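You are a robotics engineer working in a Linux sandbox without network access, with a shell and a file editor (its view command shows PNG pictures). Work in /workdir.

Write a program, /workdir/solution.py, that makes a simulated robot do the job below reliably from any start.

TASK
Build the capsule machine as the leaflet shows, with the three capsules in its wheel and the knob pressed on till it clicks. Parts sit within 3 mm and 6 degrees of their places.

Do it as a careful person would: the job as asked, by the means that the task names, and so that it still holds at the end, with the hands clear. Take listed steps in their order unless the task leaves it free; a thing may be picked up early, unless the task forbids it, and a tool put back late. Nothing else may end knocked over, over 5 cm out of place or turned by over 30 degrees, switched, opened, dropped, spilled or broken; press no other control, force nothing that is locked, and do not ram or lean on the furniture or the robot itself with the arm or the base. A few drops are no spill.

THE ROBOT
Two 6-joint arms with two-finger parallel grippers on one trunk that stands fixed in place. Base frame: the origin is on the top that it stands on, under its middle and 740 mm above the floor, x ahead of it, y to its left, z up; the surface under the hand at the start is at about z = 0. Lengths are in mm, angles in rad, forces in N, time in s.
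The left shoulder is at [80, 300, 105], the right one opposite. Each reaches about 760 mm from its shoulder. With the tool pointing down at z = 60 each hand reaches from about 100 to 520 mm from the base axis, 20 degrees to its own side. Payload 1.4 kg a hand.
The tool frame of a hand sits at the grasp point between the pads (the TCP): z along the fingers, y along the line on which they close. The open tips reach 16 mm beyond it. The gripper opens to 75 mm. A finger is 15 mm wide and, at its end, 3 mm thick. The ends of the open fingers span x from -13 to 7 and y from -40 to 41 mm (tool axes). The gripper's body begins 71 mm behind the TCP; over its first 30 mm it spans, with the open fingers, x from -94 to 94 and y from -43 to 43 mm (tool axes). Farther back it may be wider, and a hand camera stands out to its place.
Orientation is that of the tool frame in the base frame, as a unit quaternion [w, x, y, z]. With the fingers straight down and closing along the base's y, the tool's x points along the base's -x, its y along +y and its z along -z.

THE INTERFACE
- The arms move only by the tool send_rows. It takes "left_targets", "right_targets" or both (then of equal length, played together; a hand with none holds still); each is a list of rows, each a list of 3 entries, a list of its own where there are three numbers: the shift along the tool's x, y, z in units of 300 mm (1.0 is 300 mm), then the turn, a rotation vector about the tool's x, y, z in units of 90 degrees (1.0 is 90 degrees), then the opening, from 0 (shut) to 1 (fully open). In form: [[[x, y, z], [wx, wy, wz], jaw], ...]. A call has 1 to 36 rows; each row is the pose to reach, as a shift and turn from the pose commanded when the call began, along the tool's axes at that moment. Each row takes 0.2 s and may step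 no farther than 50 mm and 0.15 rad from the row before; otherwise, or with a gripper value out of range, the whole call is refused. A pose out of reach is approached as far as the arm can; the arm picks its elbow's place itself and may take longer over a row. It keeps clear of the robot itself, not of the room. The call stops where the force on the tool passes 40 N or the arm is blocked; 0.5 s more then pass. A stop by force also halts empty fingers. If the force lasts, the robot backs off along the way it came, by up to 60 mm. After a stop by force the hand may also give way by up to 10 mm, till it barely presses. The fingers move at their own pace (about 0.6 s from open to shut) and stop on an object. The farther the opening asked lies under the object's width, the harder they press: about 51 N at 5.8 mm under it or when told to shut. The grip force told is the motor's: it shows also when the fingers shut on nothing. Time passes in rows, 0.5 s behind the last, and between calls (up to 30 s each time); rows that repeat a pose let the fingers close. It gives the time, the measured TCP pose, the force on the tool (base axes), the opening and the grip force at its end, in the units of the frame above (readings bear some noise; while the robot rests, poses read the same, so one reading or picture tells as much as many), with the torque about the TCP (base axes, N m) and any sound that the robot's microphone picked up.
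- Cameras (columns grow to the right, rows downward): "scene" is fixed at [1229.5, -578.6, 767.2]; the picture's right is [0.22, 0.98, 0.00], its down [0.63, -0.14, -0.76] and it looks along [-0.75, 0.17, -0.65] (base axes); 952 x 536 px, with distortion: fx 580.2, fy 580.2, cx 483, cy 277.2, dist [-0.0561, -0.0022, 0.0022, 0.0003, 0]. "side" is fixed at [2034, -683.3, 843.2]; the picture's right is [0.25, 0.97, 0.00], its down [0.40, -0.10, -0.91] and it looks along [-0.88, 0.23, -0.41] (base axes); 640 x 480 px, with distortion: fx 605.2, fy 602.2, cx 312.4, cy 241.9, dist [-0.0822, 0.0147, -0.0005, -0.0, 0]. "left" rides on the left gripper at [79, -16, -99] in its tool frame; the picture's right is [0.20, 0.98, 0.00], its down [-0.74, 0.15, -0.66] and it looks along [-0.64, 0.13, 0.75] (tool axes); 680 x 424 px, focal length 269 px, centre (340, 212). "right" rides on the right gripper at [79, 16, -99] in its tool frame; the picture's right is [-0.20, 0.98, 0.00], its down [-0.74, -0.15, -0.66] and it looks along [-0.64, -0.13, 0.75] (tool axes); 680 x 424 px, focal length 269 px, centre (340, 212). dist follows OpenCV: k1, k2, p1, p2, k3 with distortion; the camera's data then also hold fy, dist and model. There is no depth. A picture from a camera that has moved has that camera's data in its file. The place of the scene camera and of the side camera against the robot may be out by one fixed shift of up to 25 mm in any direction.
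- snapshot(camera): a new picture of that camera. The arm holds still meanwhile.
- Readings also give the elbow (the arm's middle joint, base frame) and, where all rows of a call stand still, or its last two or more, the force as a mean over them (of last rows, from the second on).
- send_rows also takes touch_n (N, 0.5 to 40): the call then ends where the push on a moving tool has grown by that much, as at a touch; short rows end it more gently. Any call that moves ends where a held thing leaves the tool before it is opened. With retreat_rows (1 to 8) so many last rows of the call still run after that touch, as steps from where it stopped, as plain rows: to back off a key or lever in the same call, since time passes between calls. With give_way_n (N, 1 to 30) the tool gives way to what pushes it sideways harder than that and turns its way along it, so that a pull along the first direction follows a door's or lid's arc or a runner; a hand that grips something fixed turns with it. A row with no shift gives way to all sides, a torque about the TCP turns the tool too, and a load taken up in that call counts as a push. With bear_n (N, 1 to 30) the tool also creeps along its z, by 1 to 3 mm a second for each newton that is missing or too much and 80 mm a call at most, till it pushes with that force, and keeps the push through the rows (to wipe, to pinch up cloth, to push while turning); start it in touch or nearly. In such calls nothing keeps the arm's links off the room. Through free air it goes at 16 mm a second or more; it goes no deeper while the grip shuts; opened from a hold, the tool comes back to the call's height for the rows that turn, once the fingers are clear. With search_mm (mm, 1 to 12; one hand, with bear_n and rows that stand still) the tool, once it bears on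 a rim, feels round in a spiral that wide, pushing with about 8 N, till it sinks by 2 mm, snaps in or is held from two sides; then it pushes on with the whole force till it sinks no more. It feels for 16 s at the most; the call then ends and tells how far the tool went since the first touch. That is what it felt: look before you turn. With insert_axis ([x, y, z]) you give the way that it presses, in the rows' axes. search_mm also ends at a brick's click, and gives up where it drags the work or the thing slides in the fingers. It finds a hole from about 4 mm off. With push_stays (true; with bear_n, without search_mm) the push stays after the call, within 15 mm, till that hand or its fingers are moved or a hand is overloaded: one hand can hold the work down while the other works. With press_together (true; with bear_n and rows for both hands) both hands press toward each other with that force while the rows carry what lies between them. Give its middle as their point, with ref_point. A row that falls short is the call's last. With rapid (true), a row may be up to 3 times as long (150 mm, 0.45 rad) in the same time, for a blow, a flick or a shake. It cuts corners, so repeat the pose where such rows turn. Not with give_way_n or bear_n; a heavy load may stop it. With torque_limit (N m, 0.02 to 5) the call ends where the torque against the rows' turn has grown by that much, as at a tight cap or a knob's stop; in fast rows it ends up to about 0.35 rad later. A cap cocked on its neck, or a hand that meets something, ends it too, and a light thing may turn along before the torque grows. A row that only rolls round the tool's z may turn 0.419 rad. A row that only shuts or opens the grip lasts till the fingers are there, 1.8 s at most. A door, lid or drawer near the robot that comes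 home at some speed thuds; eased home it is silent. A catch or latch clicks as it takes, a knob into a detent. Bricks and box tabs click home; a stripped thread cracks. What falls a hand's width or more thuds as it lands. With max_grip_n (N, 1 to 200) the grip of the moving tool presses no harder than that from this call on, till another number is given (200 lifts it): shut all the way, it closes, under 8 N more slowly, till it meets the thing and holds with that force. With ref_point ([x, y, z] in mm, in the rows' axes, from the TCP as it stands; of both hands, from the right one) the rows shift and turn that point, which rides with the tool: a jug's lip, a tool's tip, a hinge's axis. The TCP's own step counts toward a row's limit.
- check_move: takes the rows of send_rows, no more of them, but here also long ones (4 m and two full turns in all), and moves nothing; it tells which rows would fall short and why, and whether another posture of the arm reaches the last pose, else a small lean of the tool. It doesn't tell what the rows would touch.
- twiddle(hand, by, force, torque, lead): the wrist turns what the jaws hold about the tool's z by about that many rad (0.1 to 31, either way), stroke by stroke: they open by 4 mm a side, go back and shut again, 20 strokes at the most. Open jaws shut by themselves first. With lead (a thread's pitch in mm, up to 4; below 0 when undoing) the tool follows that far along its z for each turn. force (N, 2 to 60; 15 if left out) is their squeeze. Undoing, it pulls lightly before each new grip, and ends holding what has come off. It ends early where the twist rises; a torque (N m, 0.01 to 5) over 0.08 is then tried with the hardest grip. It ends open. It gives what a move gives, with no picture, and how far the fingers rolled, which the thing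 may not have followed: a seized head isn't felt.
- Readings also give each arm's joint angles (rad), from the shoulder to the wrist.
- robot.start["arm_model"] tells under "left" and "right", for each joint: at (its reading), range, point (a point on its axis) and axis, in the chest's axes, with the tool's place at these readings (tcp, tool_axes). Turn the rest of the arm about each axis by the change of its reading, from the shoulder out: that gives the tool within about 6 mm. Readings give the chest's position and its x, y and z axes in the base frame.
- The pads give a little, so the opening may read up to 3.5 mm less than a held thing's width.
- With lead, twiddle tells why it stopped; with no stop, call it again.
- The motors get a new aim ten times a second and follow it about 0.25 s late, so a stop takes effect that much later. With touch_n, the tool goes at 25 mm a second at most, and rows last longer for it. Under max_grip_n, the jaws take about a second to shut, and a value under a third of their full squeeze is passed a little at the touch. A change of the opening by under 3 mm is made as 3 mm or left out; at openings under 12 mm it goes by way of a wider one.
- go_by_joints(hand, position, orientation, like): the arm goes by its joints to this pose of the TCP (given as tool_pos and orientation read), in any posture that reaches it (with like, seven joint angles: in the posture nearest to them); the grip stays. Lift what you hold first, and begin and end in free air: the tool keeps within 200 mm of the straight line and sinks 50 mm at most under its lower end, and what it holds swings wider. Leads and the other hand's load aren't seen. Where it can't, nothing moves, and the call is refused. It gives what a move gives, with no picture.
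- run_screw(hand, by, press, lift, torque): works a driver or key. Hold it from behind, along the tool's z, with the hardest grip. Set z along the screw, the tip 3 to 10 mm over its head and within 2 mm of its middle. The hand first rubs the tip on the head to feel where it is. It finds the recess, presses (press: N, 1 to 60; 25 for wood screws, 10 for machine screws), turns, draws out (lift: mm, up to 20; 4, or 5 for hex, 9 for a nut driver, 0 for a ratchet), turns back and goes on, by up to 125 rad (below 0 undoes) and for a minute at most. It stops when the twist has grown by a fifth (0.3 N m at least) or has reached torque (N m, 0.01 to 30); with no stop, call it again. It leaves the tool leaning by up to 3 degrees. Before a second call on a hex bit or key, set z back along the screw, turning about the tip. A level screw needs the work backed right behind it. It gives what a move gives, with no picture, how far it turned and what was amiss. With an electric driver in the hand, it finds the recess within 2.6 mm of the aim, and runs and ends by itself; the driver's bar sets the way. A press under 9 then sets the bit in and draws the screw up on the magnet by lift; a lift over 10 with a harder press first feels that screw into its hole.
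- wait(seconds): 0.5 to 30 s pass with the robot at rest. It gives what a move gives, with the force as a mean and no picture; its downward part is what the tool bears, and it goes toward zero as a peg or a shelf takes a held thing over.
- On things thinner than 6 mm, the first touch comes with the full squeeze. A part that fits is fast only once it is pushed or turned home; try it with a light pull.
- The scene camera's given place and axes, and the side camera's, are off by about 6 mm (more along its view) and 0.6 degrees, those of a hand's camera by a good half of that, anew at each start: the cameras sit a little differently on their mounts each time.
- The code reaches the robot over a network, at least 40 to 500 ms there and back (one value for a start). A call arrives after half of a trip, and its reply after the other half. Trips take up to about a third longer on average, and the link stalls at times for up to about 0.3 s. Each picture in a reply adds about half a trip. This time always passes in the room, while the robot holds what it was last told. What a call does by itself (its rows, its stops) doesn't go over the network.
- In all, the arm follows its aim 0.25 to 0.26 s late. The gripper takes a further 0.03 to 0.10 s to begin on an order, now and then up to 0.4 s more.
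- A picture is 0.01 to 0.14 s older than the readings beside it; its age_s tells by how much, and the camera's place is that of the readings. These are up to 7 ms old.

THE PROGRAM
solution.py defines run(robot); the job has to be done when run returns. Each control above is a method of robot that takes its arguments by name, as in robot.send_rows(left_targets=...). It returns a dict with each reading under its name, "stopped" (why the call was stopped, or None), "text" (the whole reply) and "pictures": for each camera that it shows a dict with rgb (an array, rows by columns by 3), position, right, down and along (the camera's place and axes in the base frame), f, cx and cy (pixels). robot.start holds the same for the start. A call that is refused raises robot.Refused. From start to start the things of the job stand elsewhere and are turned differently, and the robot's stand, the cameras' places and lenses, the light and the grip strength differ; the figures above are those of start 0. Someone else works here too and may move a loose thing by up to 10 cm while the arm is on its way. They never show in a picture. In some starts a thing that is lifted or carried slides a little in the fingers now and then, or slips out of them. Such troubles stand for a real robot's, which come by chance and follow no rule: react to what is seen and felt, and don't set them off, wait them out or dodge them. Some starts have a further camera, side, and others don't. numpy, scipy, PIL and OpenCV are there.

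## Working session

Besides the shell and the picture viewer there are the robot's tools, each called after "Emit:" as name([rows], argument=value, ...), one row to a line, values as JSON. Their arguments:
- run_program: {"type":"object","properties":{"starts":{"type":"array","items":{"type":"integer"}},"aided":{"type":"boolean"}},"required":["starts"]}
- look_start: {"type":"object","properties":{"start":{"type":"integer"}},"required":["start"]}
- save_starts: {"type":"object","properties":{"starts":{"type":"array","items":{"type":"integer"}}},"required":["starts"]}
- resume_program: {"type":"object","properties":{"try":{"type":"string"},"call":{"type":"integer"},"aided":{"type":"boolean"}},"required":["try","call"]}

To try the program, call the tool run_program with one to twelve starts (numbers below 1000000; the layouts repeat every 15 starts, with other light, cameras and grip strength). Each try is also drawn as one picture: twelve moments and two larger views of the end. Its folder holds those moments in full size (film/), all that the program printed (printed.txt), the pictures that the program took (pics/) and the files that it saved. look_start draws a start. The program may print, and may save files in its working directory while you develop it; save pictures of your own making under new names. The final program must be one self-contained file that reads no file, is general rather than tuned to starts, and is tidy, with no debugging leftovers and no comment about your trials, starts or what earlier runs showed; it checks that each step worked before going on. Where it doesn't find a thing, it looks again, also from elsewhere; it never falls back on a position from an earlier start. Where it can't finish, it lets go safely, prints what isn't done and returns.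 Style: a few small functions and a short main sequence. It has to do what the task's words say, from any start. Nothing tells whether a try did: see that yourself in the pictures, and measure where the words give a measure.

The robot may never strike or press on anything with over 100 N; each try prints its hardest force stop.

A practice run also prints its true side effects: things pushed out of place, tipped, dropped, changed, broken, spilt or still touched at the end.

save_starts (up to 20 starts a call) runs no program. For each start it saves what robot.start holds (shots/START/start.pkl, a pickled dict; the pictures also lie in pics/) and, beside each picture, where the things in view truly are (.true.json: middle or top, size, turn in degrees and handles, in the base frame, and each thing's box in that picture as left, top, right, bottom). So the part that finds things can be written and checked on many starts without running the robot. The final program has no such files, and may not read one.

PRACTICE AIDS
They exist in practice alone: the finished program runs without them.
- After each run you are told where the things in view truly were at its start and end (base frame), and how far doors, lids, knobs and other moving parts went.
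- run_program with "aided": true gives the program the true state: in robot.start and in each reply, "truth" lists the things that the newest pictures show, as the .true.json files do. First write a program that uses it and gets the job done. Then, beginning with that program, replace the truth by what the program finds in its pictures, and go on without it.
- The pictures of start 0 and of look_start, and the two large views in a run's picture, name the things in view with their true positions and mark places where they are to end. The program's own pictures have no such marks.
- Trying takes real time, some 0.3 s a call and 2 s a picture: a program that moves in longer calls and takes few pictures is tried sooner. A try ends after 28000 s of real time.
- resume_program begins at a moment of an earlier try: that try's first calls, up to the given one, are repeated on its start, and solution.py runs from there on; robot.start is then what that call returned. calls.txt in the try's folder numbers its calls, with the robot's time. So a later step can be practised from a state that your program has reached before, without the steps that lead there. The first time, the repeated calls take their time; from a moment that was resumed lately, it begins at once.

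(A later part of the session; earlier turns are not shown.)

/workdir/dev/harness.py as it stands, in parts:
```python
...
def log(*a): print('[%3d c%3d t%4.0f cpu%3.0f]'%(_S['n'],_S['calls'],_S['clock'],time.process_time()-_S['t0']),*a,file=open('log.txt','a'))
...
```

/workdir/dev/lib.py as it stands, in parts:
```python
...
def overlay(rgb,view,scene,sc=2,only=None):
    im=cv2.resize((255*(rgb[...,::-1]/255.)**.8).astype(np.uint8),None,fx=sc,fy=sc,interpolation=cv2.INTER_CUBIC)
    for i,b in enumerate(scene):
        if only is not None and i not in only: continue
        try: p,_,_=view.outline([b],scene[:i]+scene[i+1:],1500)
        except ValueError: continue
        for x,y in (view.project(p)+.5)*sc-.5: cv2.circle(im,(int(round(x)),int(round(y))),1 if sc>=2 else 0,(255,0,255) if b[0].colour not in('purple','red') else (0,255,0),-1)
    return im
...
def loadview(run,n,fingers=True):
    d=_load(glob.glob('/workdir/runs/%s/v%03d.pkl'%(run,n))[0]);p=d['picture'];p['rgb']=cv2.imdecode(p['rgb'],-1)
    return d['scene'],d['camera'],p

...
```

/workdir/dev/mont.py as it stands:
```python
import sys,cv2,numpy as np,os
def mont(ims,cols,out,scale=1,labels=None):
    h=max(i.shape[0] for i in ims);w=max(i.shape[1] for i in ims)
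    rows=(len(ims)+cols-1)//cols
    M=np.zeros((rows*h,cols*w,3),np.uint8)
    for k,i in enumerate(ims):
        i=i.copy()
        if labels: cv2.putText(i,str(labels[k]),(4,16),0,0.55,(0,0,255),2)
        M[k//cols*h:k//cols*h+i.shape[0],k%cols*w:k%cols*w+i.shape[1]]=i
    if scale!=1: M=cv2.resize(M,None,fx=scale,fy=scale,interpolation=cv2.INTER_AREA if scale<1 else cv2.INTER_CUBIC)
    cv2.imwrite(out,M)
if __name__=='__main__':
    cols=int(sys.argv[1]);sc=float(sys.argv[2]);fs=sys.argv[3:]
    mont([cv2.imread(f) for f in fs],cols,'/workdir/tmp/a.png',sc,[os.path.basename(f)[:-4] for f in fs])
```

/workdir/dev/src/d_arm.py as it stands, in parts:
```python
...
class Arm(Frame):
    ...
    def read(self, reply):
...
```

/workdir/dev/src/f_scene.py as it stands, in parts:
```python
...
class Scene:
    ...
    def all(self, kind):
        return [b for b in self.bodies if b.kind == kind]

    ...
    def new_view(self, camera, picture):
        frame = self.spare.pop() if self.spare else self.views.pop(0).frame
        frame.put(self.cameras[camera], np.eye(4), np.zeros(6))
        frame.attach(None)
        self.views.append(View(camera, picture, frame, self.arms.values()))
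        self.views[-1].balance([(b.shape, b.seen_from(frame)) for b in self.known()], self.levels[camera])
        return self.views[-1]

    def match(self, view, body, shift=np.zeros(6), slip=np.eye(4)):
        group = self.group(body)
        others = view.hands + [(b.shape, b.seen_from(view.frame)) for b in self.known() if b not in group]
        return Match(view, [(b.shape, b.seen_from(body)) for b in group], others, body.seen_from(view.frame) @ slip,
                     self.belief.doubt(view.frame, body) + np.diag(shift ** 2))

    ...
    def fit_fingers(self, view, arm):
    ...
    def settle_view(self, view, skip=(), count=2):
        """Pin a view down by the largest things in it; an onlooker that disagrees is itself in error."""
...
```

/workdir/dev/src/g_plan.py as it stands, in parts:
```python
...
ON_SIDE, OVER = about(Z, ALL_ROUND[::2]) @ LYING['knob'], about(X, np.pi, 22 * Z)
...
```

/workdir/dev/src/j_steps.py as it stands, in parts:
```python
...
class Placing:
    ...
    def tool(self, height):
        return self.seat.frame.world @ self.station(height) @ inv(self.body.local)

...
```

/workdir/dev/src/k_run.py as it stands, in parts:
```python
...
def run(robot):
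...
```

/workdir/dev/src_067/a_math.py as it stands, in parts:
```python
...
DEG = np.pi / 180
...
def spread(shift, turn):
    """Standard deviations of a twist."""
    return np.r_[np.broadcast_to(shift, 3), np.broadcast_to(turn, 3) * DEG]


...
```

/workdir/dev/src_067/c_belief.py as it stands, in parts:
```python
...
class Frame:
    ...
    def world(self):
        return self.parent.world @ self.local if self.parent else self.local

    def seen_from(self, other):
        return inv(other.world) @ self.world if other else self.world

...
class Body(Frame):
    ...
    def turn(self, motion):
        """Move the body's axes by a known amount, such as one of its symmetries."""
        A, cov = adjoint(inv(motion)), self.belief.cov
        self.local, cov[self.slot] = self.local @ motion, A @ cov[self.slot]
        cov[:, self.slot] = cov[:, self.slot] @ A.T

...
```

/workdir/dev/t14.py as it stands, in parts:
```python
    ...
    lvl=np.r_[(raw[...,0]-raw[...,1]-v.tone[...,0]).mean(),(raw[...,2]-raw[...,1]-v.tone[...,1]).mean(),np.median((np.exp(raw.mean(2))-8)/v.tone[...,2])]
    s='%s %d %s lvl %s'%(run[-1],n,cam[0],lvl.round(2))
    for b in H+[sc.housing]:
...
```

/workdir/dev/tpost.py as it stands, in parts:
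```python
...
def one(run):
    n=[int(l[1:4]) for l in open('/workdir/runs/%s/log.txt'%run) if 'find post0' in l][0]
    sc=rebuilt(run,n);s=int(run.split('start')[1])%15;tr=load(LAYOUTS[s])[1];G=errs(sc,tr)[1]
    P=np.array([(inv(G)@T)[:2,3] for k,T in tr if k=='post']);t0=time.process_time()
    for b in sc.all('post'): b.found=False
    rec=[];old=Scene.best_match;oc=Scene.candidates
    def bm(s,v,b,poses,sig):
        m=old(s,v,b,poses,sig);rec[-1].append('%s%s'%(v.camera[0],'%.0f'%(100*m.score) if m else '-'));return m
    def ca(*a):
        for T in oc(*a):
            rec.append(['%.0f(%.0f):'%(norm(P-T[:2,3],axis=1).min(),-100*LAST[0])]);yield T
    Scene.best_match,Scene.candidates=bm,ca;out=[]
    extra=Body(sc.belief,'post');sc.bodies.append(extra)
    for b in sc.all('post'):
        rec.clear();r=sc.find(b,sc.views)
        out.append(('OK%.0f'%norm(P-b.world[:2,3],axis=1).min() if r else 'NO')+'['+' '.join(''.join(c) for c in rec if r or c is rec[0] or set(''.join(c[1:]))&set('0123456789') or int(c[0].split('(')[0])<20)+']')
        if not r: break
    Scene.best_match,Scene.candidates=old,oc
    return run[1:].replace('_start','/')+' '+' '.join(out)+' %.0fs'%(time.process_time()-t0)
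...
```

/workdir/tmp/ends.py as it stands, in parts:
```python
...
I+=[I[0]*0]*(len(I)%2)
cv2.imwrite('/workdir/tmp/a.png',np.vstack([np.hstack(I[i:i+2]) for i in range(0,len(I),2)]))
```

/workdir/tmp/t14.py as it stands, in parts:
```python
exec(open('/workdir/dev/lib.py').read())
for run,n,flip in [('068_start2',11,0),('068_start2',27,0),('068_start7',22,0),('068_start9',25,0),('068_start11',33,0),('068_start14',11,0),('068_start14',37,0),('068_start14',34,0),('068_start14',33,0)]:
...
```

Emit:
run_program(starts=[12,27,42,6], aided=true)

```text
start 12: the program ran to its end; ended at 611 s after 284 calls; force stops 0; side effects: caps knob is still touched; picture: runs/069_start12/film.png
truly, at the start (base frame, mm): machine housing middle [323.0, -308.0, 54.0], turned 129.0 degrees; capsule ramp middle [220.0, 100.0, 20.0], turned -164.0 degrees; catch cup middle [398.0, -154.0, 14.0], turned 37.0 degrees; deck plate middle [417.0, -496.0, 14.0], turned 130.0 degrees; dosing wheel middle [546.0, -610.0, 59.0], turned 43.0 degrees; prize capsule middle [656.0, -478.0, 15.0], turned -143.0 degrees; prize capsule middle [713.0, -536.0, 15.0], turned -133.0 degrees; prize capsule middle [684.0, -616.0, 15.0], turned -137.0 degrees; grooved post middle [293.0, -37.0, 47.0], turned 150.0 degrees; window pane middle [260.0, -95.0, 52.0], turned 135.0 degrees; grooved post middle [152.0, -33.0, 47.0], turned 151.0 degrees; window pane middle [225.0, -130.0, 52.0], turned 135.0 degrees; grooved post middle [55.0, -127.0, 47.0], turned 106.0 degrees; window pane middle [189.0, -165.0, 52.0], turned 135.0 degrees; grooved post middle [2.0, -102.0, 47.0], turned 104.0 degrees; window pane middle [153.0, -200.0, 52.0], turned 135.0 degrees
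truly, at the end (base frame, mm): machine housing middle [323.0, -308.0, 54.0], turned 129.0 degrees; capsule ramp middle [220.0, 100.0, 20.0], turned -164.0 degrees; catch cup middle [398.0, -154.0, 14.0], turned 37.0 degrees; deck plate middle [417.0, -496.0, 14.0], turned 130.0 degrees; dosing wheel middle [546.0, -610.0, 59.0], turned 43.0 degrees; prize capsule middle [656.0, -478.0, 15.0], turned -143.0 degrees; prize capsule middle [713.0, -536.0, 15.0], turned -133.0 degrees; prize capsule middle [684.0, -616.0, 15.0], turned -137.0 degrees; grooved post middle [293.0, -37.0, 47.0], turned 150.0 degrees; window pane middle [260.0, -95.0, 52.0], turned 135.0 degrees; grooved post middle [152.0, -33.0, 47.0], turned 151.0 degrees; window pane middle [225.0, -130.0, 52.0], turned 135.0 degrees; grooved post middle [55.0, -127.0, 47.0], turned 106.0 degrees; window pane middle [189.0, -165.0, 52.0], turned 135.0 degrees; grooved post middle [2.0, -102.0, 47.0], turned 104.0 degrees; window pane middle [153.0, -200.0, 52.0], turned 135.0 degrees
Trying again: the knob is not where it was
hole False 362.1 -4.2 6.9 0.1 -0.3 6.3 pic 15
Trying again: the right arm is held up
hole False 365.5 -4.4 0.0 0.0 0.0 5.9 pic 21
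0  [ 453. -191.   21.] [ 0.49 -0.87 -0.03] calls 112 245s
Trying again: no place to set the knob down
Trying again: no place to set the knob down
Trying again: no place to set the knob down
Trying again: no place to set the knob down
Trying again: no place to set the knob down
1  [ 653. -398.    0.] [0. 0. 1.] calls 186 384s
hole True 649.6 -398.1 6.1 -2.3 3.5 -58.1 pic 48
Trying again: the knob is not where it was
hole True 649.1 -397.5 5.6 -1.4 4.1 -23.1 pic 55
Trying again: the knob is not where it was
hole True 651.5 -397.7 5.2 0.1 0.3 33.1 pic 62
Trying again: the knob is not where it was
hole True 652.7 -395.8 5.9 -0.3 0.0 -5.2 pic 69

start 27: the program ran to its end; ended at 541 s after 287 calls; force stops 0; side effects: caps knob is still touched; picture: runs/069_start27/film.png
truly, at the start (base frame, mm): machine housing middle [323.0, -308.0, 54.0], turned 129.0 degrees; capsule ramp middle [220.0, 100.0, 20.0], turned -164.0 degrees; catch cup middle [398.0, -154.0, 14.0], turned 37.0 degrees; deck plate middle [417.0, -496.0, 14.0], turned 130.0 degrees; dosing wheel middle [546.0, -610.0, 59.0], turned 43.0 degrees; prize capsule middle [656.0, -478.0, 15.0], turned -143.0 degrees; prize capsule middle [713.0, -536.0, 15.0], turned -133.0 degrees; prize capsule middle [684.0, -616.0, 15.0], turned -137.0 degrees; grooved post middle [293.0, -37.0, 47.0], turned 150.0 degrees; window pane middle [260.0, -95.0, 52.0], turned 135.0 degrees; grooved post middle [152.0, -33.0, 47.0], turned 151.0 degrees; window pane middle [225.0, -130.0, 52.0], turned 135.0 degrees; grooved post middle [55.0, -127.0, 47.0], turned 106.0 degrees; window pane middle [189.0, -165.0, 52.0], turned 135.0 degrees; grooved post middle [2.0, -102.0, 47.0], turned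 104.0 degrees; window pane middle [153.0, -200.0, 52.0], turned 135.0 degrees
truly, at the end (base frame, mm): machine housing middle [323.0, -308.0, 54.0], turned 129.0 degrees; capsule ramp middle [220.0, 100.0, 20.0], turned -164.0 degrees; catch cup middle [398.0, -154.0, 14.0], turned 37.0 degrees; deck plate middle [417.0, -496.0, 14.0], turned 130.0 degrees; dosing wheel middle [546.0, -610.0, 59.0], turned 43.0 degrees; prize capsule middle [656.0, -478.0, 15.0], turned -143.0 degrees; prize capsule middle [713.0, -536.0, 15.0], turned -133.0 degrees; prize capsule middle [684.0, -616.0, 15.0], turned -137.0 degrees; grooved post middle [293.0, -37.0, 47.0], turned 150.0 degrees; window pane middle [260.0, -95.0, 52.0], turned 135.0 degrees; grooved post middle [152.0, -33.0, 47.0], turned 151.0 degrees; window pane middle [225.0, -130.0, 52.0], turned 135.0 degrees; grooved post middle [55.0, -127.0, 47.0], turned 106.0 degrees; window pane middle [189.0, -165.0, 52.0], turned 135.0 degrees; grooved post middle [2.0, -102.0, 47.0], turned 104.0 degrees; window pane middle [153.0, -200.0, 52.0], turned 135.0 degrees
hole False 432.7 -36.1 6.6 -0.0 -0.2 -16.9 pic 12
0  [ 445. -193.   21.] [ 0.5  -0.86 -0.03] calls 74 165s
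1  [ 619. -431.    0.] [0. 0. 1.] calls 127 245s
hole True 615.6 -432.2 4.8 -1.5 4.0 -59.1 pic 36
Trying again: the knob is not where it was
hole True 620.4 -428.2 6.3 -0.6 -0.2 -9.5 pic 42
Trying again: the knob is not where it was
hole True 620.0 -428.0 7.5 -0.4 0.4 46.1 pic 49
Trying again: the right arm is held up
hole True 614.4 -430.3 6.3 2.5 2.1 48.3 pic 54
Trying again: the knob is not where it was
hole True 617.7 -427.6 6.5 -0.8 -0.0 25.1 pic 61
Trying again: the knob is not where it was
hole True 617.2 -430.9 5.8 -0.9 0.2 -13.3 pic 68

start 42: the program ran to its end; ended at 210 s after 99 calls; force stops 0; side effects: none; picture: runs/069_start42/film.png
truly, at the start (base frame, mm): machine housing middle [323.0, -308.0, 54.0], turned 129.0 degrees; capsule ramp middle [220.0, 100.0, 20.0], turned -164.0 degrees; catch cup middle [398.0, -154.0, 14.0], turned 37.0 degrees; deck plate middle [417.0, -496.0, 14.0], turned 130.0 degrees; dosing wheel middle [546.0, -610.0, 59.0], turned 43.0 degrees; prize capsule middle [656.0, -478.0, 15.0], turned -143.0 degrees; prize capsule middle [713.0, -536.0, 15.0], turned -133.0 degrees; prize capsule middle [684.0, -616.0, 15.0], turned -137.0 degrees; grooved post middle [293.0, -37.0, 47.0], turned 150.0 degrees; window pane middle [260.0, -95.0, 52.0], turned 135.0 degrees; grooved post middle [152.0, -33.0, 47.0], turned 151.0 degrees; window pane middle [225.0, -130.0, 52.0], turned 135.0 degrees; grooved post middle [55.0, -127.0, 47.0], turned 106.0 degrees; window pane middle [189.0, -165.0, 52.0], turned 135.0 degrees; grooved post middle [2.0, -102.0, 47.0], turned 104.0 degrees; window pane middle [153.0, -200.0, 52.0], turned 135.0 degrees
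truly, at the end (base frame, mm): machine housing middle [323.0, -308.0, 54.0], turned 129.0 degrees; capsule ramp middle [220.0, 100.0, 20.0], turned -164.0 degrees; catch cup middle [398.0, -154.0, 14.0], turned 37.0 degrees; deck plate middle [417.0, -496.0, 14.0], turned 130.0 degrees; dosing wheel middle [546.0, -610.0, 59.0], turned 43.0 degrees; prize capsule middle [656.0, -478.0, 15.0], turned -143.0 degrees; prize capsule middle [713.0, -536.0, 15.0], turned -133.0 degrees; prize capsule middle [684.0, -616.0, 15.0], turned -137.0 degrees; grooved post middle [293.0, -37.0, 47.0], turned 150.0 degrees; window pane middle [260.0, -95.0, 52.0], turned 135.0 degrees; grooved post middle [152.0, -33.0, 47.0], turned 151.0 degrees; window pane middle [225.0, -130.0, 52.0], turned 135.0 degrees; grooved post middle [55.0, -127.0, 47.0], turned 106.0 degrees; window pane middle [189.0, -165.0, 52.0], turned 135.0 degrees; grooved post middle [2.0, -102.0, 47.0], turned 104.0 degrees; window pane middle [153.0, -200.0, 52.0], turned 135.0 degrees
hole False 416.0 -46.2 0.0 0.0 0.0 6.9 pic 11
0  [450. -87.  28.] [ 0.5  -0.86 -0.11] calls 72 150s
Trying again: no place to set the knob down
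Trying again: no place to set the knob down
Trying again: no place to set the knob down
Trying again: no place to set the knob down
Trying again: no place to set the knob down

start 6: the program ran to its end; ended at 521 s after 282 calls; force stops 0; side effects: caps knob is still touched; picture: runs/069_start6/film.png
truly, at the start (base frame, mm): machine housing middle [408.0, -230.0, 54.0], turned 140.0 degrees; capsule ramp middle [340.0, -41.0, 20.0], turned 151.0 degrees; catch cup middle [207.0, 82.0, 14.0], turned -138.0 degrees; deck plate middle [502.0, -441.0, 14.0], turned 133.0 degrees; dosing wheel middle [648.0, -659.0, 59.0], turned -91.0 degrees; prize capsule middle [729.0, -432.0, 15.0], turned 101.0 degrees; prize capsule middle [463.0, -568.0, 15.0], turned -141.0 degrees; prize capsule middle [549.0, -587.0, 15.0], turned -113.0 degrees; grooved post middle [261.0, -22.0, 47.0], turned 143.0 degrees; window pane middle [253.0, -92.0, 52.0], turned 140.0 degrees; grooved post middle [90.0, 13.0, 47.0], turned 133.0 degrees; window pane middle [221.0, -130.0, 52.0], turned 140.0 degrees; grooved post middle [35.0, -149.0, 47.0], turned 141.0 degrees; window pane middle [188.0, -169.0, 52.0], turned 140.0 degrees; grooved post middle [135.0, 46.0, 47.0], turned 120.0 degrees; window pane middle [156.0, -207.0, 52.0], turned 140.0 degrees
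truly, at the end (base frame, mm): machine housing middle [410.0, -228.0, 54.0], turned 140.0 degrees; capsule ramp middle [340.0, -41.0, 20.0], turned 151.0 degrees; catch cup middle [207.0, 82.0, 14.0], turned -138.0 degrees; deck plate middle [502.0, -441.0, 14.0], turned 133.0 degrees; dosing wheel middle [648.0, -659.0, 59.0], turned -91.0 degrees; prize capsule middle [729.0, -432.0, 15.0], turned 101.0 degrees; prize capsule middle [463.0, -568.0, 15.0], turned -141.0 degrees; prize capsule middle [549.0, -587.0, 15.0], turned -113.0 degrees; grooved post middle [261.0, -22.0, 47.0], turned 143.0 degrees; window pane middle [253.0, -92.0, 52.0], turned 140.0 degrees; grooved post middle [90.0, 13.0, 47.0], turned 133.0 degrees; window pane middle [221.0, -130.0, 52.0], turned 140.0 degrees; grooved post middle [35.0, -149.0, 47.0], turned 141.0 degrees; window pane middle [188.0, -169.0, 52.0], turned 140.0 degrees; grooved post middle [135.0, 46.0, 47.0], turned 120.0 degrees; window pane middle [156.0, -207.0, 52.0], turned 140.0 degrees
hole False 567.6 -170.0 4.7 0.0 -0.4 21.9 pic 11
0  [ 563. -192.   27.] [-0.06 -1.   -0.07] calls 80 170s
1  [ 338. -472.    0.] [0. 0. 1.] calls 134 253s
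hole True 336.8 -467.1 6.5 -0.1 -0.1 -58.2 pic 32
Trying again: the knob is not where it was
hole True 336.9 -468.0 5.8 -0.4 0.0 45.7 pic 38
Trying again: the right arm is held up
hole True 334.2 -468.3 6.6 0.4 2.5 45.6 pic 43
Trying again: the knob is not where it was
hole True 335.3 -468.3 5.4 0.1 0.2 27.2 pic 49
2  [ 565. -186.   26.] [ 0.1  -0.99  0.05] calls 263 518s
```

```bash
cd /workdir && for s in 27 6; do grep -B9 -E "TROUBLE" runs/069_start$s/log.txt | grep -E "knob|TROUBLE|move" | cut -c1-140 | head -24; done; cat > tmp/t13.py <<'E'
exec(open('/workdir/dev/lib.py').read())
I=[]
for run in('069_start27','069_start6','069_start12'):
    for l in open('runs/%s/log.txt'%run):
        if 'TROUBLE' in l and ('where' in l or 'held up' in l) and len(I)<12:
            n=int(l[1:4]);sc,cam,p=loadview(run,n);v=sc.new_view(cam,p);knob=sc.all('knob')[0];sc.fit_fingers(v,sc.arms[cam]);sc.settle_view(v,[knob])
            im=overlay(p['rgb'],v,[(knob.shape,knob.seen_from(v.frame))],2)[160:480,500:900];cv2.putText(im,'%s %d %s'%(run[9:],n,l[-8:-1]),(4,18),0,.6,(0,255,255),2);I.append(im)
            a=sc.match(v,knob,spread(4,3));z=knob.world[2,3];knob.turn(OVER);b=sc.match(v,knob,spread(4,3))
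            print(run,n,l[-8:-1],'z %.1f tilt %.0f q %.2f n%d flipped %.2f n%d'%(z,np.arccos(-sc.arms[cam].tool.world[2,2])/DEG,a.quality,a.count,b.quality,b.count),'cam z %.0f'%v.frame.world[2,3])
I+=[I[0]*0]*(-len(I)%4)
cv2.imwrite('tmp/a.png',np.vstack([np.hstack(I[i:i+4]) for i in range(0,len(I),4)]))
E
python tmp/t13.py
```

```text
[ 37 c136 t 249 cpu 30]    move r 23 to [ 613. -430.   37.] miss [-1.9  1.2 -3. ] [ 0.1  0.2 -0.4  1.3  0.2  0.2] F [0. 0. 1.] open 61.9
[ 37 c137 t 250 cpu 30]    move r 4 to [ 613. -430.   37.] miss [ 1.9 -1.   2.2] [-0.1 -0.   0.2 -1.  -0.2  0.1] F [4. 0. 0.] open 61.9
[ 37 c138 t 251 cpu 30]    move r 3 to [ 613. -430.   37.] miss [ 0.4  0.9 -0.9] [ 0.1  0.1  0.3 -0.6  0.   0. ] F [-2.  0. -1.] open 61.9
[ 38 c139 t 251 cpu 30]    fit v38 knob False q0.46 n100 s1.3 | 0.0 0.0 0.0 -0.0 -0.0 0.0
[ 38 c139 t 251 cpu 30] TROUBLE the knob is not where it was
[ 44 c159 t 296 cpu 37]    fit v44 knob True q0.51 n115 s2.3 | 0.8 0.3 0.9 0.2 -0.0 0.0
[ 44 c160 t 297 cpu 37]    move r 6 to [ 615. -429.   29.] miss [-0.6 -0.1 -0.5] [-0.1  0.1 -0.3  0.6 -0.3  0.1] F [0. 1. 1.] open 61.9
[ 45 c161 t 297 cpu 37]    fit v45 knob False q0.51 n90 s4.2 | 0.0 -0.0 -0.0 -0.0 0.0 -0.0
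[ 45 c161 t 297 cpu 37] TROUBLE the knob is not where it was
[ 51 c184 t 348 cpu 40]    fit v51 knob True q0.58 n120 s2.2 | -1.1 -0.1 -1.4 0.1 0.1 -0.1
[ 51 c185 t 349 cpu 40]    move r 10 to [ 618. -425.   37.] miss [-0.6  0.2  8.1] [ 0.1 -0.6 -0.6  1.3  0.2  0.3] F [-0.  2.  8.] open 61.9
[ 51 c186 t 350 cpu 40]    move r 8 to [ 618. -425.   37.] miss [1.  0.5 7.1] [ 0.1 -0.5 -0.5  0.9  0.2 -0.9] F [0. 2. 9.] open 62.2
[ 51 c187 t 351 cpu 40]    move r 7 to [ 618. -425.   37.] miss [1.4 1.9 7.4] [ 0.3 -0.5 -0.2  0.4  0.8 -1.3] F [ 0.  2. 13.] open 62.2
[ 51 c188 t 352 cpu 40]    move r 8 to [ 618. -425.   37.] miss [1.  0.7 6.3] [ 0.2 -0.4 -0.2  0.4  0.8 -1.2] F [-3.  3. 12.] open 62.2
[ 51 c189 t 353 cpu 40]    move r 6 to [ 618. -425.   37.] miss [0.9 0.9 6. ] [ 0.2 -0.4 -0.2  0.4  0.7 -0.9] F [-4.  2. 15.] open 62.4
[ 52 c190 t 353 cpu 40]    fit v52 knob True q0.59 n120 s2.6 | -0.6 0.8 -2.1 -0.6 0.1 -0.0
[ 52 c192 t 355 cpu 41] TROUBLE the right arm is held up F[-2.  5. 21.] dq[ 1.1 -6.6 -3.2  5.8  4.8 -4.9]
[ 56 c211 t 401 cpu 47]    move r 2 to [ 617. -426.   29.] miss [-0.4 -0.3 -2.6] [ 0.   0.2  0.2 -0.2  0.2  0.4] F [ 3. -0. -0.] open 61.9
[ 56 c212 t 402 cpu 47]    move r 3 to [ 617. -426.   29.] miss [-0.6  1.1 -2.9] [ 0.   0.1  0.2 -0.1 -0.4 -0.3] F [ 2. -0. -2.] open 61.9
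[ 56 c213 t 402 cpu 47]    move r 3 to [ 617. -426.   29.] miss [-1.   1.8 -3.5] [ 0.   0.1  0.2  0.2 -0.5  0.4] F [ 0. -0. -2.] open 61.9
[ 56 c214 t 404 cpu 47]    move r 4 to [ 617. -426.   29.] miss [1.  0.5 0.9] [ 0.1  0.1 -0.4  0.1  0.3  0.2] F [ 1.  0. -1.] open 61.9
[ 57 c215 t 404 cpu 47]    fit v57 knob False q0.48 n98 s2.8 | -0.0 0.0 0.0 -0.0 0.0 0.0
[ 57 c215 t 404 cpu 47] TROUBLE the knob is not where it was
[ 63 c235 t 457 cpu 64]    move r 6 to [ 616. -428.   29.] miss [ 0.4 -0.3  4.2] [ 0.  -0.5  0.2 -0.2  0.2  0.1] F [-0. -0.  0.] open 61.9
[ 33 c143 t 264 cpu 47]    move r 24 to [ 331. -467.   36.] miss [-1.5  2.8 -1.4] [ 0.3 -0.4  0.3  0.6  0.1 -0.2] F [1. 1. 1.] open 61.8
[ 33 c144 t 265 cpu 47]    move r 4 to [ 332. -468.   36.] miss [1.3 0.5 0.4] [ 0.1  0.1  0.1 -0.5 -0.3 -0.2] F [-1.  2.  1.] open 61.8
[ 34 c145 t 265 cpu 47]    fit v34 knob False q0.67 n100 s6.2 | 0.0 -0.0 0.0 0.0 -0.0 -0.0
[ 34 c145 t 265 cpu 47] TROUBLE the knob is not where it was
[ 40 c168 t 322 cpu 61]    move r 3 to [ 335. -461.   33.] miss [ 1.6 -0.4 -0.1] [ 0.   0.2 -0.  -0.5  0.1  0.1] F [-1. -0. -2.] open 61.8
[ 41 c169 t 322 cpu 62]    fit v41 knob True q0.66 n88 s0.7 | -1.4 -1.4 0.0 -3.8 3.1 -0.0
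[ 41 c170 t 324 cpu 62]    move r 11 to [ 335. -461.   21.] miss [0.2 0.7 0.7] [-0.2 -0.1 -0.9  1.7 -0.9 -0.4] F [-0. -0.  6.] open 61.8
[ 41 c171 t 325 cpu 62]    move r 1 to [ 335. -461.   21.] miss [2.  0.8 1.9] [-0.1 -0.3 -0.4  0.4 -0.9 -1.2] F [-1. -1. 13.] open 61.8
[ 41 c172 t 326 cpu 62]    move r 3 to [ 335. -461.   21.] miss [2.  0.7 2.2] [ 0.  -0.3 -0.3  0.1 -0.6 -1.2] F [-3. -2. 15.] open 61.8
[ 41 c174 t 327 cpu 62] TROUBLE the right arm is held up F[-4. -2. 18.] dq[-0.4 -1.9 -2.4  2.7 -3.9 -4.1]
[ 44 c189 t 374 cpu 76]    move r 20 to [ 330. -470.   37.] miss [-2.   3.1 -1.2] [ 0.2 -0.5  0.1  1.1  0.1 -0.1] F [0. 1. 1.] open 61.8
[ 44 c190 t 375 cpu 76]    move r 4 to [ 330. -470.   37.] miss [ 1.1 -1.9  0.3] [-0.3  0.4  0.1 -1.  -0.3  0.4] F [1. 1. 2.] open 61.8
[ 44 c191 t 376 cpu 76]    move r 2 to [ 330. -470.   36.] miss [-0.7 -1.8 -2. ] [-0.   0.4  0.1 -0.4  0.6  0.1] F [-1. -1. -2.] open 61.8
[ 44 c192 t 377 cpu 76]    move r 3 to [ 330. -470.   37.] miss [-1.3 -1.2  0.7] [-0.  -0.4  0.1  0.2  0.5 -0.1] F [-0. -0. -3.] open 61.8
[ 45 c193 t 377 cpu 76]    fit v45 knob False q0.47 n94 s2.0 | 0.0 -0.0 0.0 -0.0 0.0 0.0
[ 45 c193 t 377 cpu 76] TROUBLE the knob is not where it was
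069_start27 38  it was z 0.0 tilt 56 q 0.47 n99 flipped 0.69 n88 cam z 24
069_start27 45  it was z 0.0 tilt 48 q 0.59 n90 flipped 0.63 n123 cam z 37
069_start27 52 8 -4.9] z 9.1 tilt 51 q 0.58 n120 flipped 0.78 n72 cam z 173
069_start27 57  it was z 0.0 tilt 48 q 0.68 n88 flipped 0.65 n91 cam z 38
069_start27 64  it was z 0.0 tilt 48 q 0.57 n88 flipped 0.61 n96 cam z 35
069_start6 34  it was z 0.0 tilt 56 q 0.67 n86 flipped 0.66 n77 cam z 28
069_start6 41 9 -4.1] z 4.0 tilt 51 q 0.66 n88 flipped 0.62 n123 cam z 37
069_start6 45  it was z 0.0 tilt 56 q 0.55 n86 flipped 0.68 n87 cam z 30
069_start12 11  it was z 0.0 tilt 18 q 0.05 n163 flipped 0.05 n107 cam z 161
069_start12 19 5 -2.6] z 0.0 tilt 56 q 0.72 n84 flipped 0.49 n84 cam z 15
069_start12 51  it was z 0.0 tilt 56 q 0.42 n96 flipped 0.60 n88 cam z 21
069_start12 58  it was z 0.0 tilt 56 q 0.43 n87 flipped 0.64 n86 cam z 19
```

View /workdir/tmp/a.png

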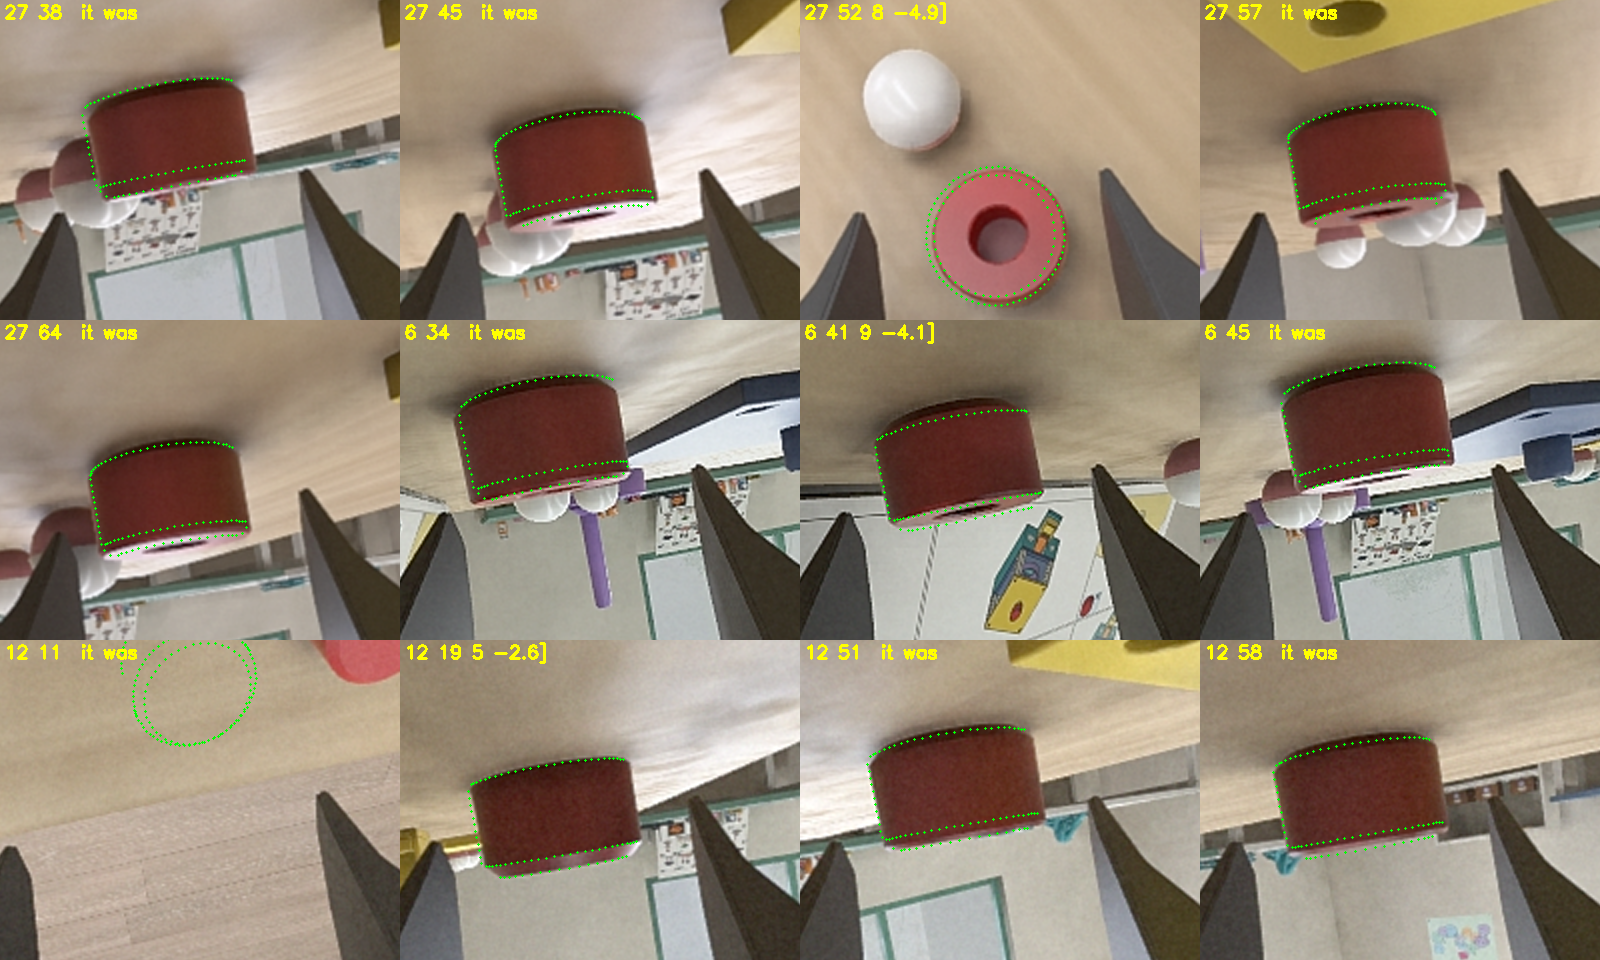

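```bash
cd /workdir && grep -n "HEEL" -r dev/src && grep -n "'knob'" dev/src/*.py | head -40 && sed -n '/^def shows_hole/,$p' dev/src/j_steps.py && sed -n '/^def ease/,/^def /p' dev/src/g_plan.py && sed -n '/^def advance/,/^def /p' dev/src/k_run.py
```

```text
dev/src/d_arm.py:73:HEEL = np.array([[-94, 0, -68]])
dev/src/g_plan.py:181:    able &= (body.kind != 'knob') | (carry(flat[first], HEEL)[:, 0, 2] > 0)
dev/src/c_belief.py:86:        self.free = np.array([1] * 3 + [kind != 'capsule'] * 2 + [kind not in ('capsule', 'knob')])
dev/src/f_scene.py:18:    if T[2, 2] < 0.5 and kind != 'knob':
dev/src/g_plan.py:181:    able &= (body.kind != 'knob') | (carry(flat[first], HEEL)[:, 0, 2] > 0)
dev/src/g_plan.py:402:ON_SIDE, OVER = about(Z, ALL_ROUND[::2]) @ LYING['knob'], about(X, np.pi, 22 * Z)
dev/src/h_design.py:21:            [seat('knob', 0, 0, POST_TOP + 20, 19)]]
dev/src/j_steps.py:21:        if body.found and seat.frame is scene.housing and body.kind != 'knob' and seated(body, seat):
dev/src/j_steps.py:246:            if self.body.kind == 'knob' and self.seat.frame is self.rig.scene.housing:
dev/src/j_steps.py:283:                if body.kind == 'knob' or seated(body, seat):
dev/src/k_run.py:58:    elif kind == 'knob' and loose[0].lost_at is not None and loose[0].parent is not scene.housing:
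def shows_hole(rig, arm, knob):
    """See from near by how the knob lies; tell whether its dark hole is on top."""
    scene = rig.scene
    rig.park(scene.other(arm))
    view = rig.look(rig.aim(arm, knob.world[:3, 3], 190, 45), [knob])
    match = scene.best_match(view, knob, [knob.world, *knob.world @ ON_SIDE], spread([8, 8, 5], 8))
    knob.lose()
    if not match:
        raise Trouble('the knob is not where it was')
    scene.accept(knob, match, 10, 10)
    rings = carry(match.pose, lathe([(r, knob.shape.height) for r in (5, 13)]))
    hole, face = np.quantile(sample(view.tone, view.project(rings))[:, 2].reshape(2, -1), 0.25, axis=1)
    return knob.world[2, 2] > 0.5 and hole < 0.7 * face


def set_right(rig, knob):
    """Make one move toward standing a dropped knob on its hole again, by way of its side."""
    scene = rig.scene
    arm = max(scene.arms.values(), key=lambda a: (a.held is knob, holds(scene, a, knob)[1].max()))
    overturned = not arm.held and knob.world[2, 2] > 0.5 and shows_hole(rig, arm, knob)
    if overturned and (plan := plan_tip(scene, arm, knob)).merit > 0:
        move(rig, plan)
        knob.turn(OVER)
    elif overturned or arm.held or knob.world[2, 2] < 0.5:
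        move(rig, plan_aside(scene, arm, knob, *[knob, scene.housing] * bool(overturned)))
    else:
        knob.lost_at = None
def ease(scene, arm, body, tools, rise, opening, sway=np.eye(4)):
    """How freely the arm holds a thing at these poses of the tool and rises from them; -inf if it cannot."""
    flat = tools.reshape(-1, 4, 4)
    _, first, back = np.unique(flat.reshape(-1, 16).round(2) + 0.0, axis=0, return_index=True, return_inverse=True)
    heights = np.outer(np.broadcast_to(rise, tools.shape[:-2]).ravel()[first], [0, 0.4, 1, 1]) + [0, 0, 0, 40]
    sways = np.array([np.eye(4), np.eye(4), sway, sway])
    q, higher = np.split(arm.solve(sways @ up(heights) @ flat[first, None]), [3], axis=1)
    room, gap = slack(q).min(1), np.zeros(len(q))
    able = (room > 0.02) & (slack(q[:, 0]) > 0.05)
    able &= (body.kind != 'knob') | (carry(flat[first], HEEL)[:, 0, 2] > 0)
    if able.any():
        gap[able] = clearance(scene, arm, q[able], opening, [body, scene.other(arm)], floor=-10).min(1)
    merit = 40 * np.minimum(room, 0.25) + 1.2 * np.minimum(gap, 14) - 2 * np.abs(q[:, 0, 4]) - 2 * (arm.side < 0)
    merit -= 12 * np.maximum(0.95 - q[..., 2].min(1), 0) + 1.5 * np.maximum(8 - gap, 0) + 150 * np.maximum(0.1 - room, 0)
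    merit -= np.clip(2 - 30 * slack(higher[:, 0]), 0, 5)
    return np.where(gap > 2, merit, -np.inf)[back.ravel()].reshape(tools.shape[:-2])


def takes(scene, arm, body, T):
def advance(rig):
    """Make one move toward the finished machine."""
    scene = rig.scene
    take_stock(rig)
    seats, wheel = empty_seats(scene), scene.all('wheel')[0]
    kind, idle = seats[0].kind, not any(arm.held for arm in scene.arms.values())
    loose = [body for body in scene.all(kind) if body.known and not body.seat]
    if kind == 'pane' and not any(pane.parent for pane in loose):
        rescue(rig, loose[0])
    elif kind in ('capsule', 'lid') and idle and wheel.fetches < 2 and out_of_reach(scene, 10 if len(seats) == 3 else -10):
        move(rig, plan_aside(scene, scene.arms['right'], wheel))
        wheel.fetches += 1
    elif kind == 'knob' and loose[0].lost_at is not None and loose[0].parent is not scene.housing:
        set_right(rig, loose[0])
    elif not (kind == 'wheel' and fetch(rig)):
        move(rig, plan_next(scene, loose, seats))


def persevere(rig, task, *arguments):
```

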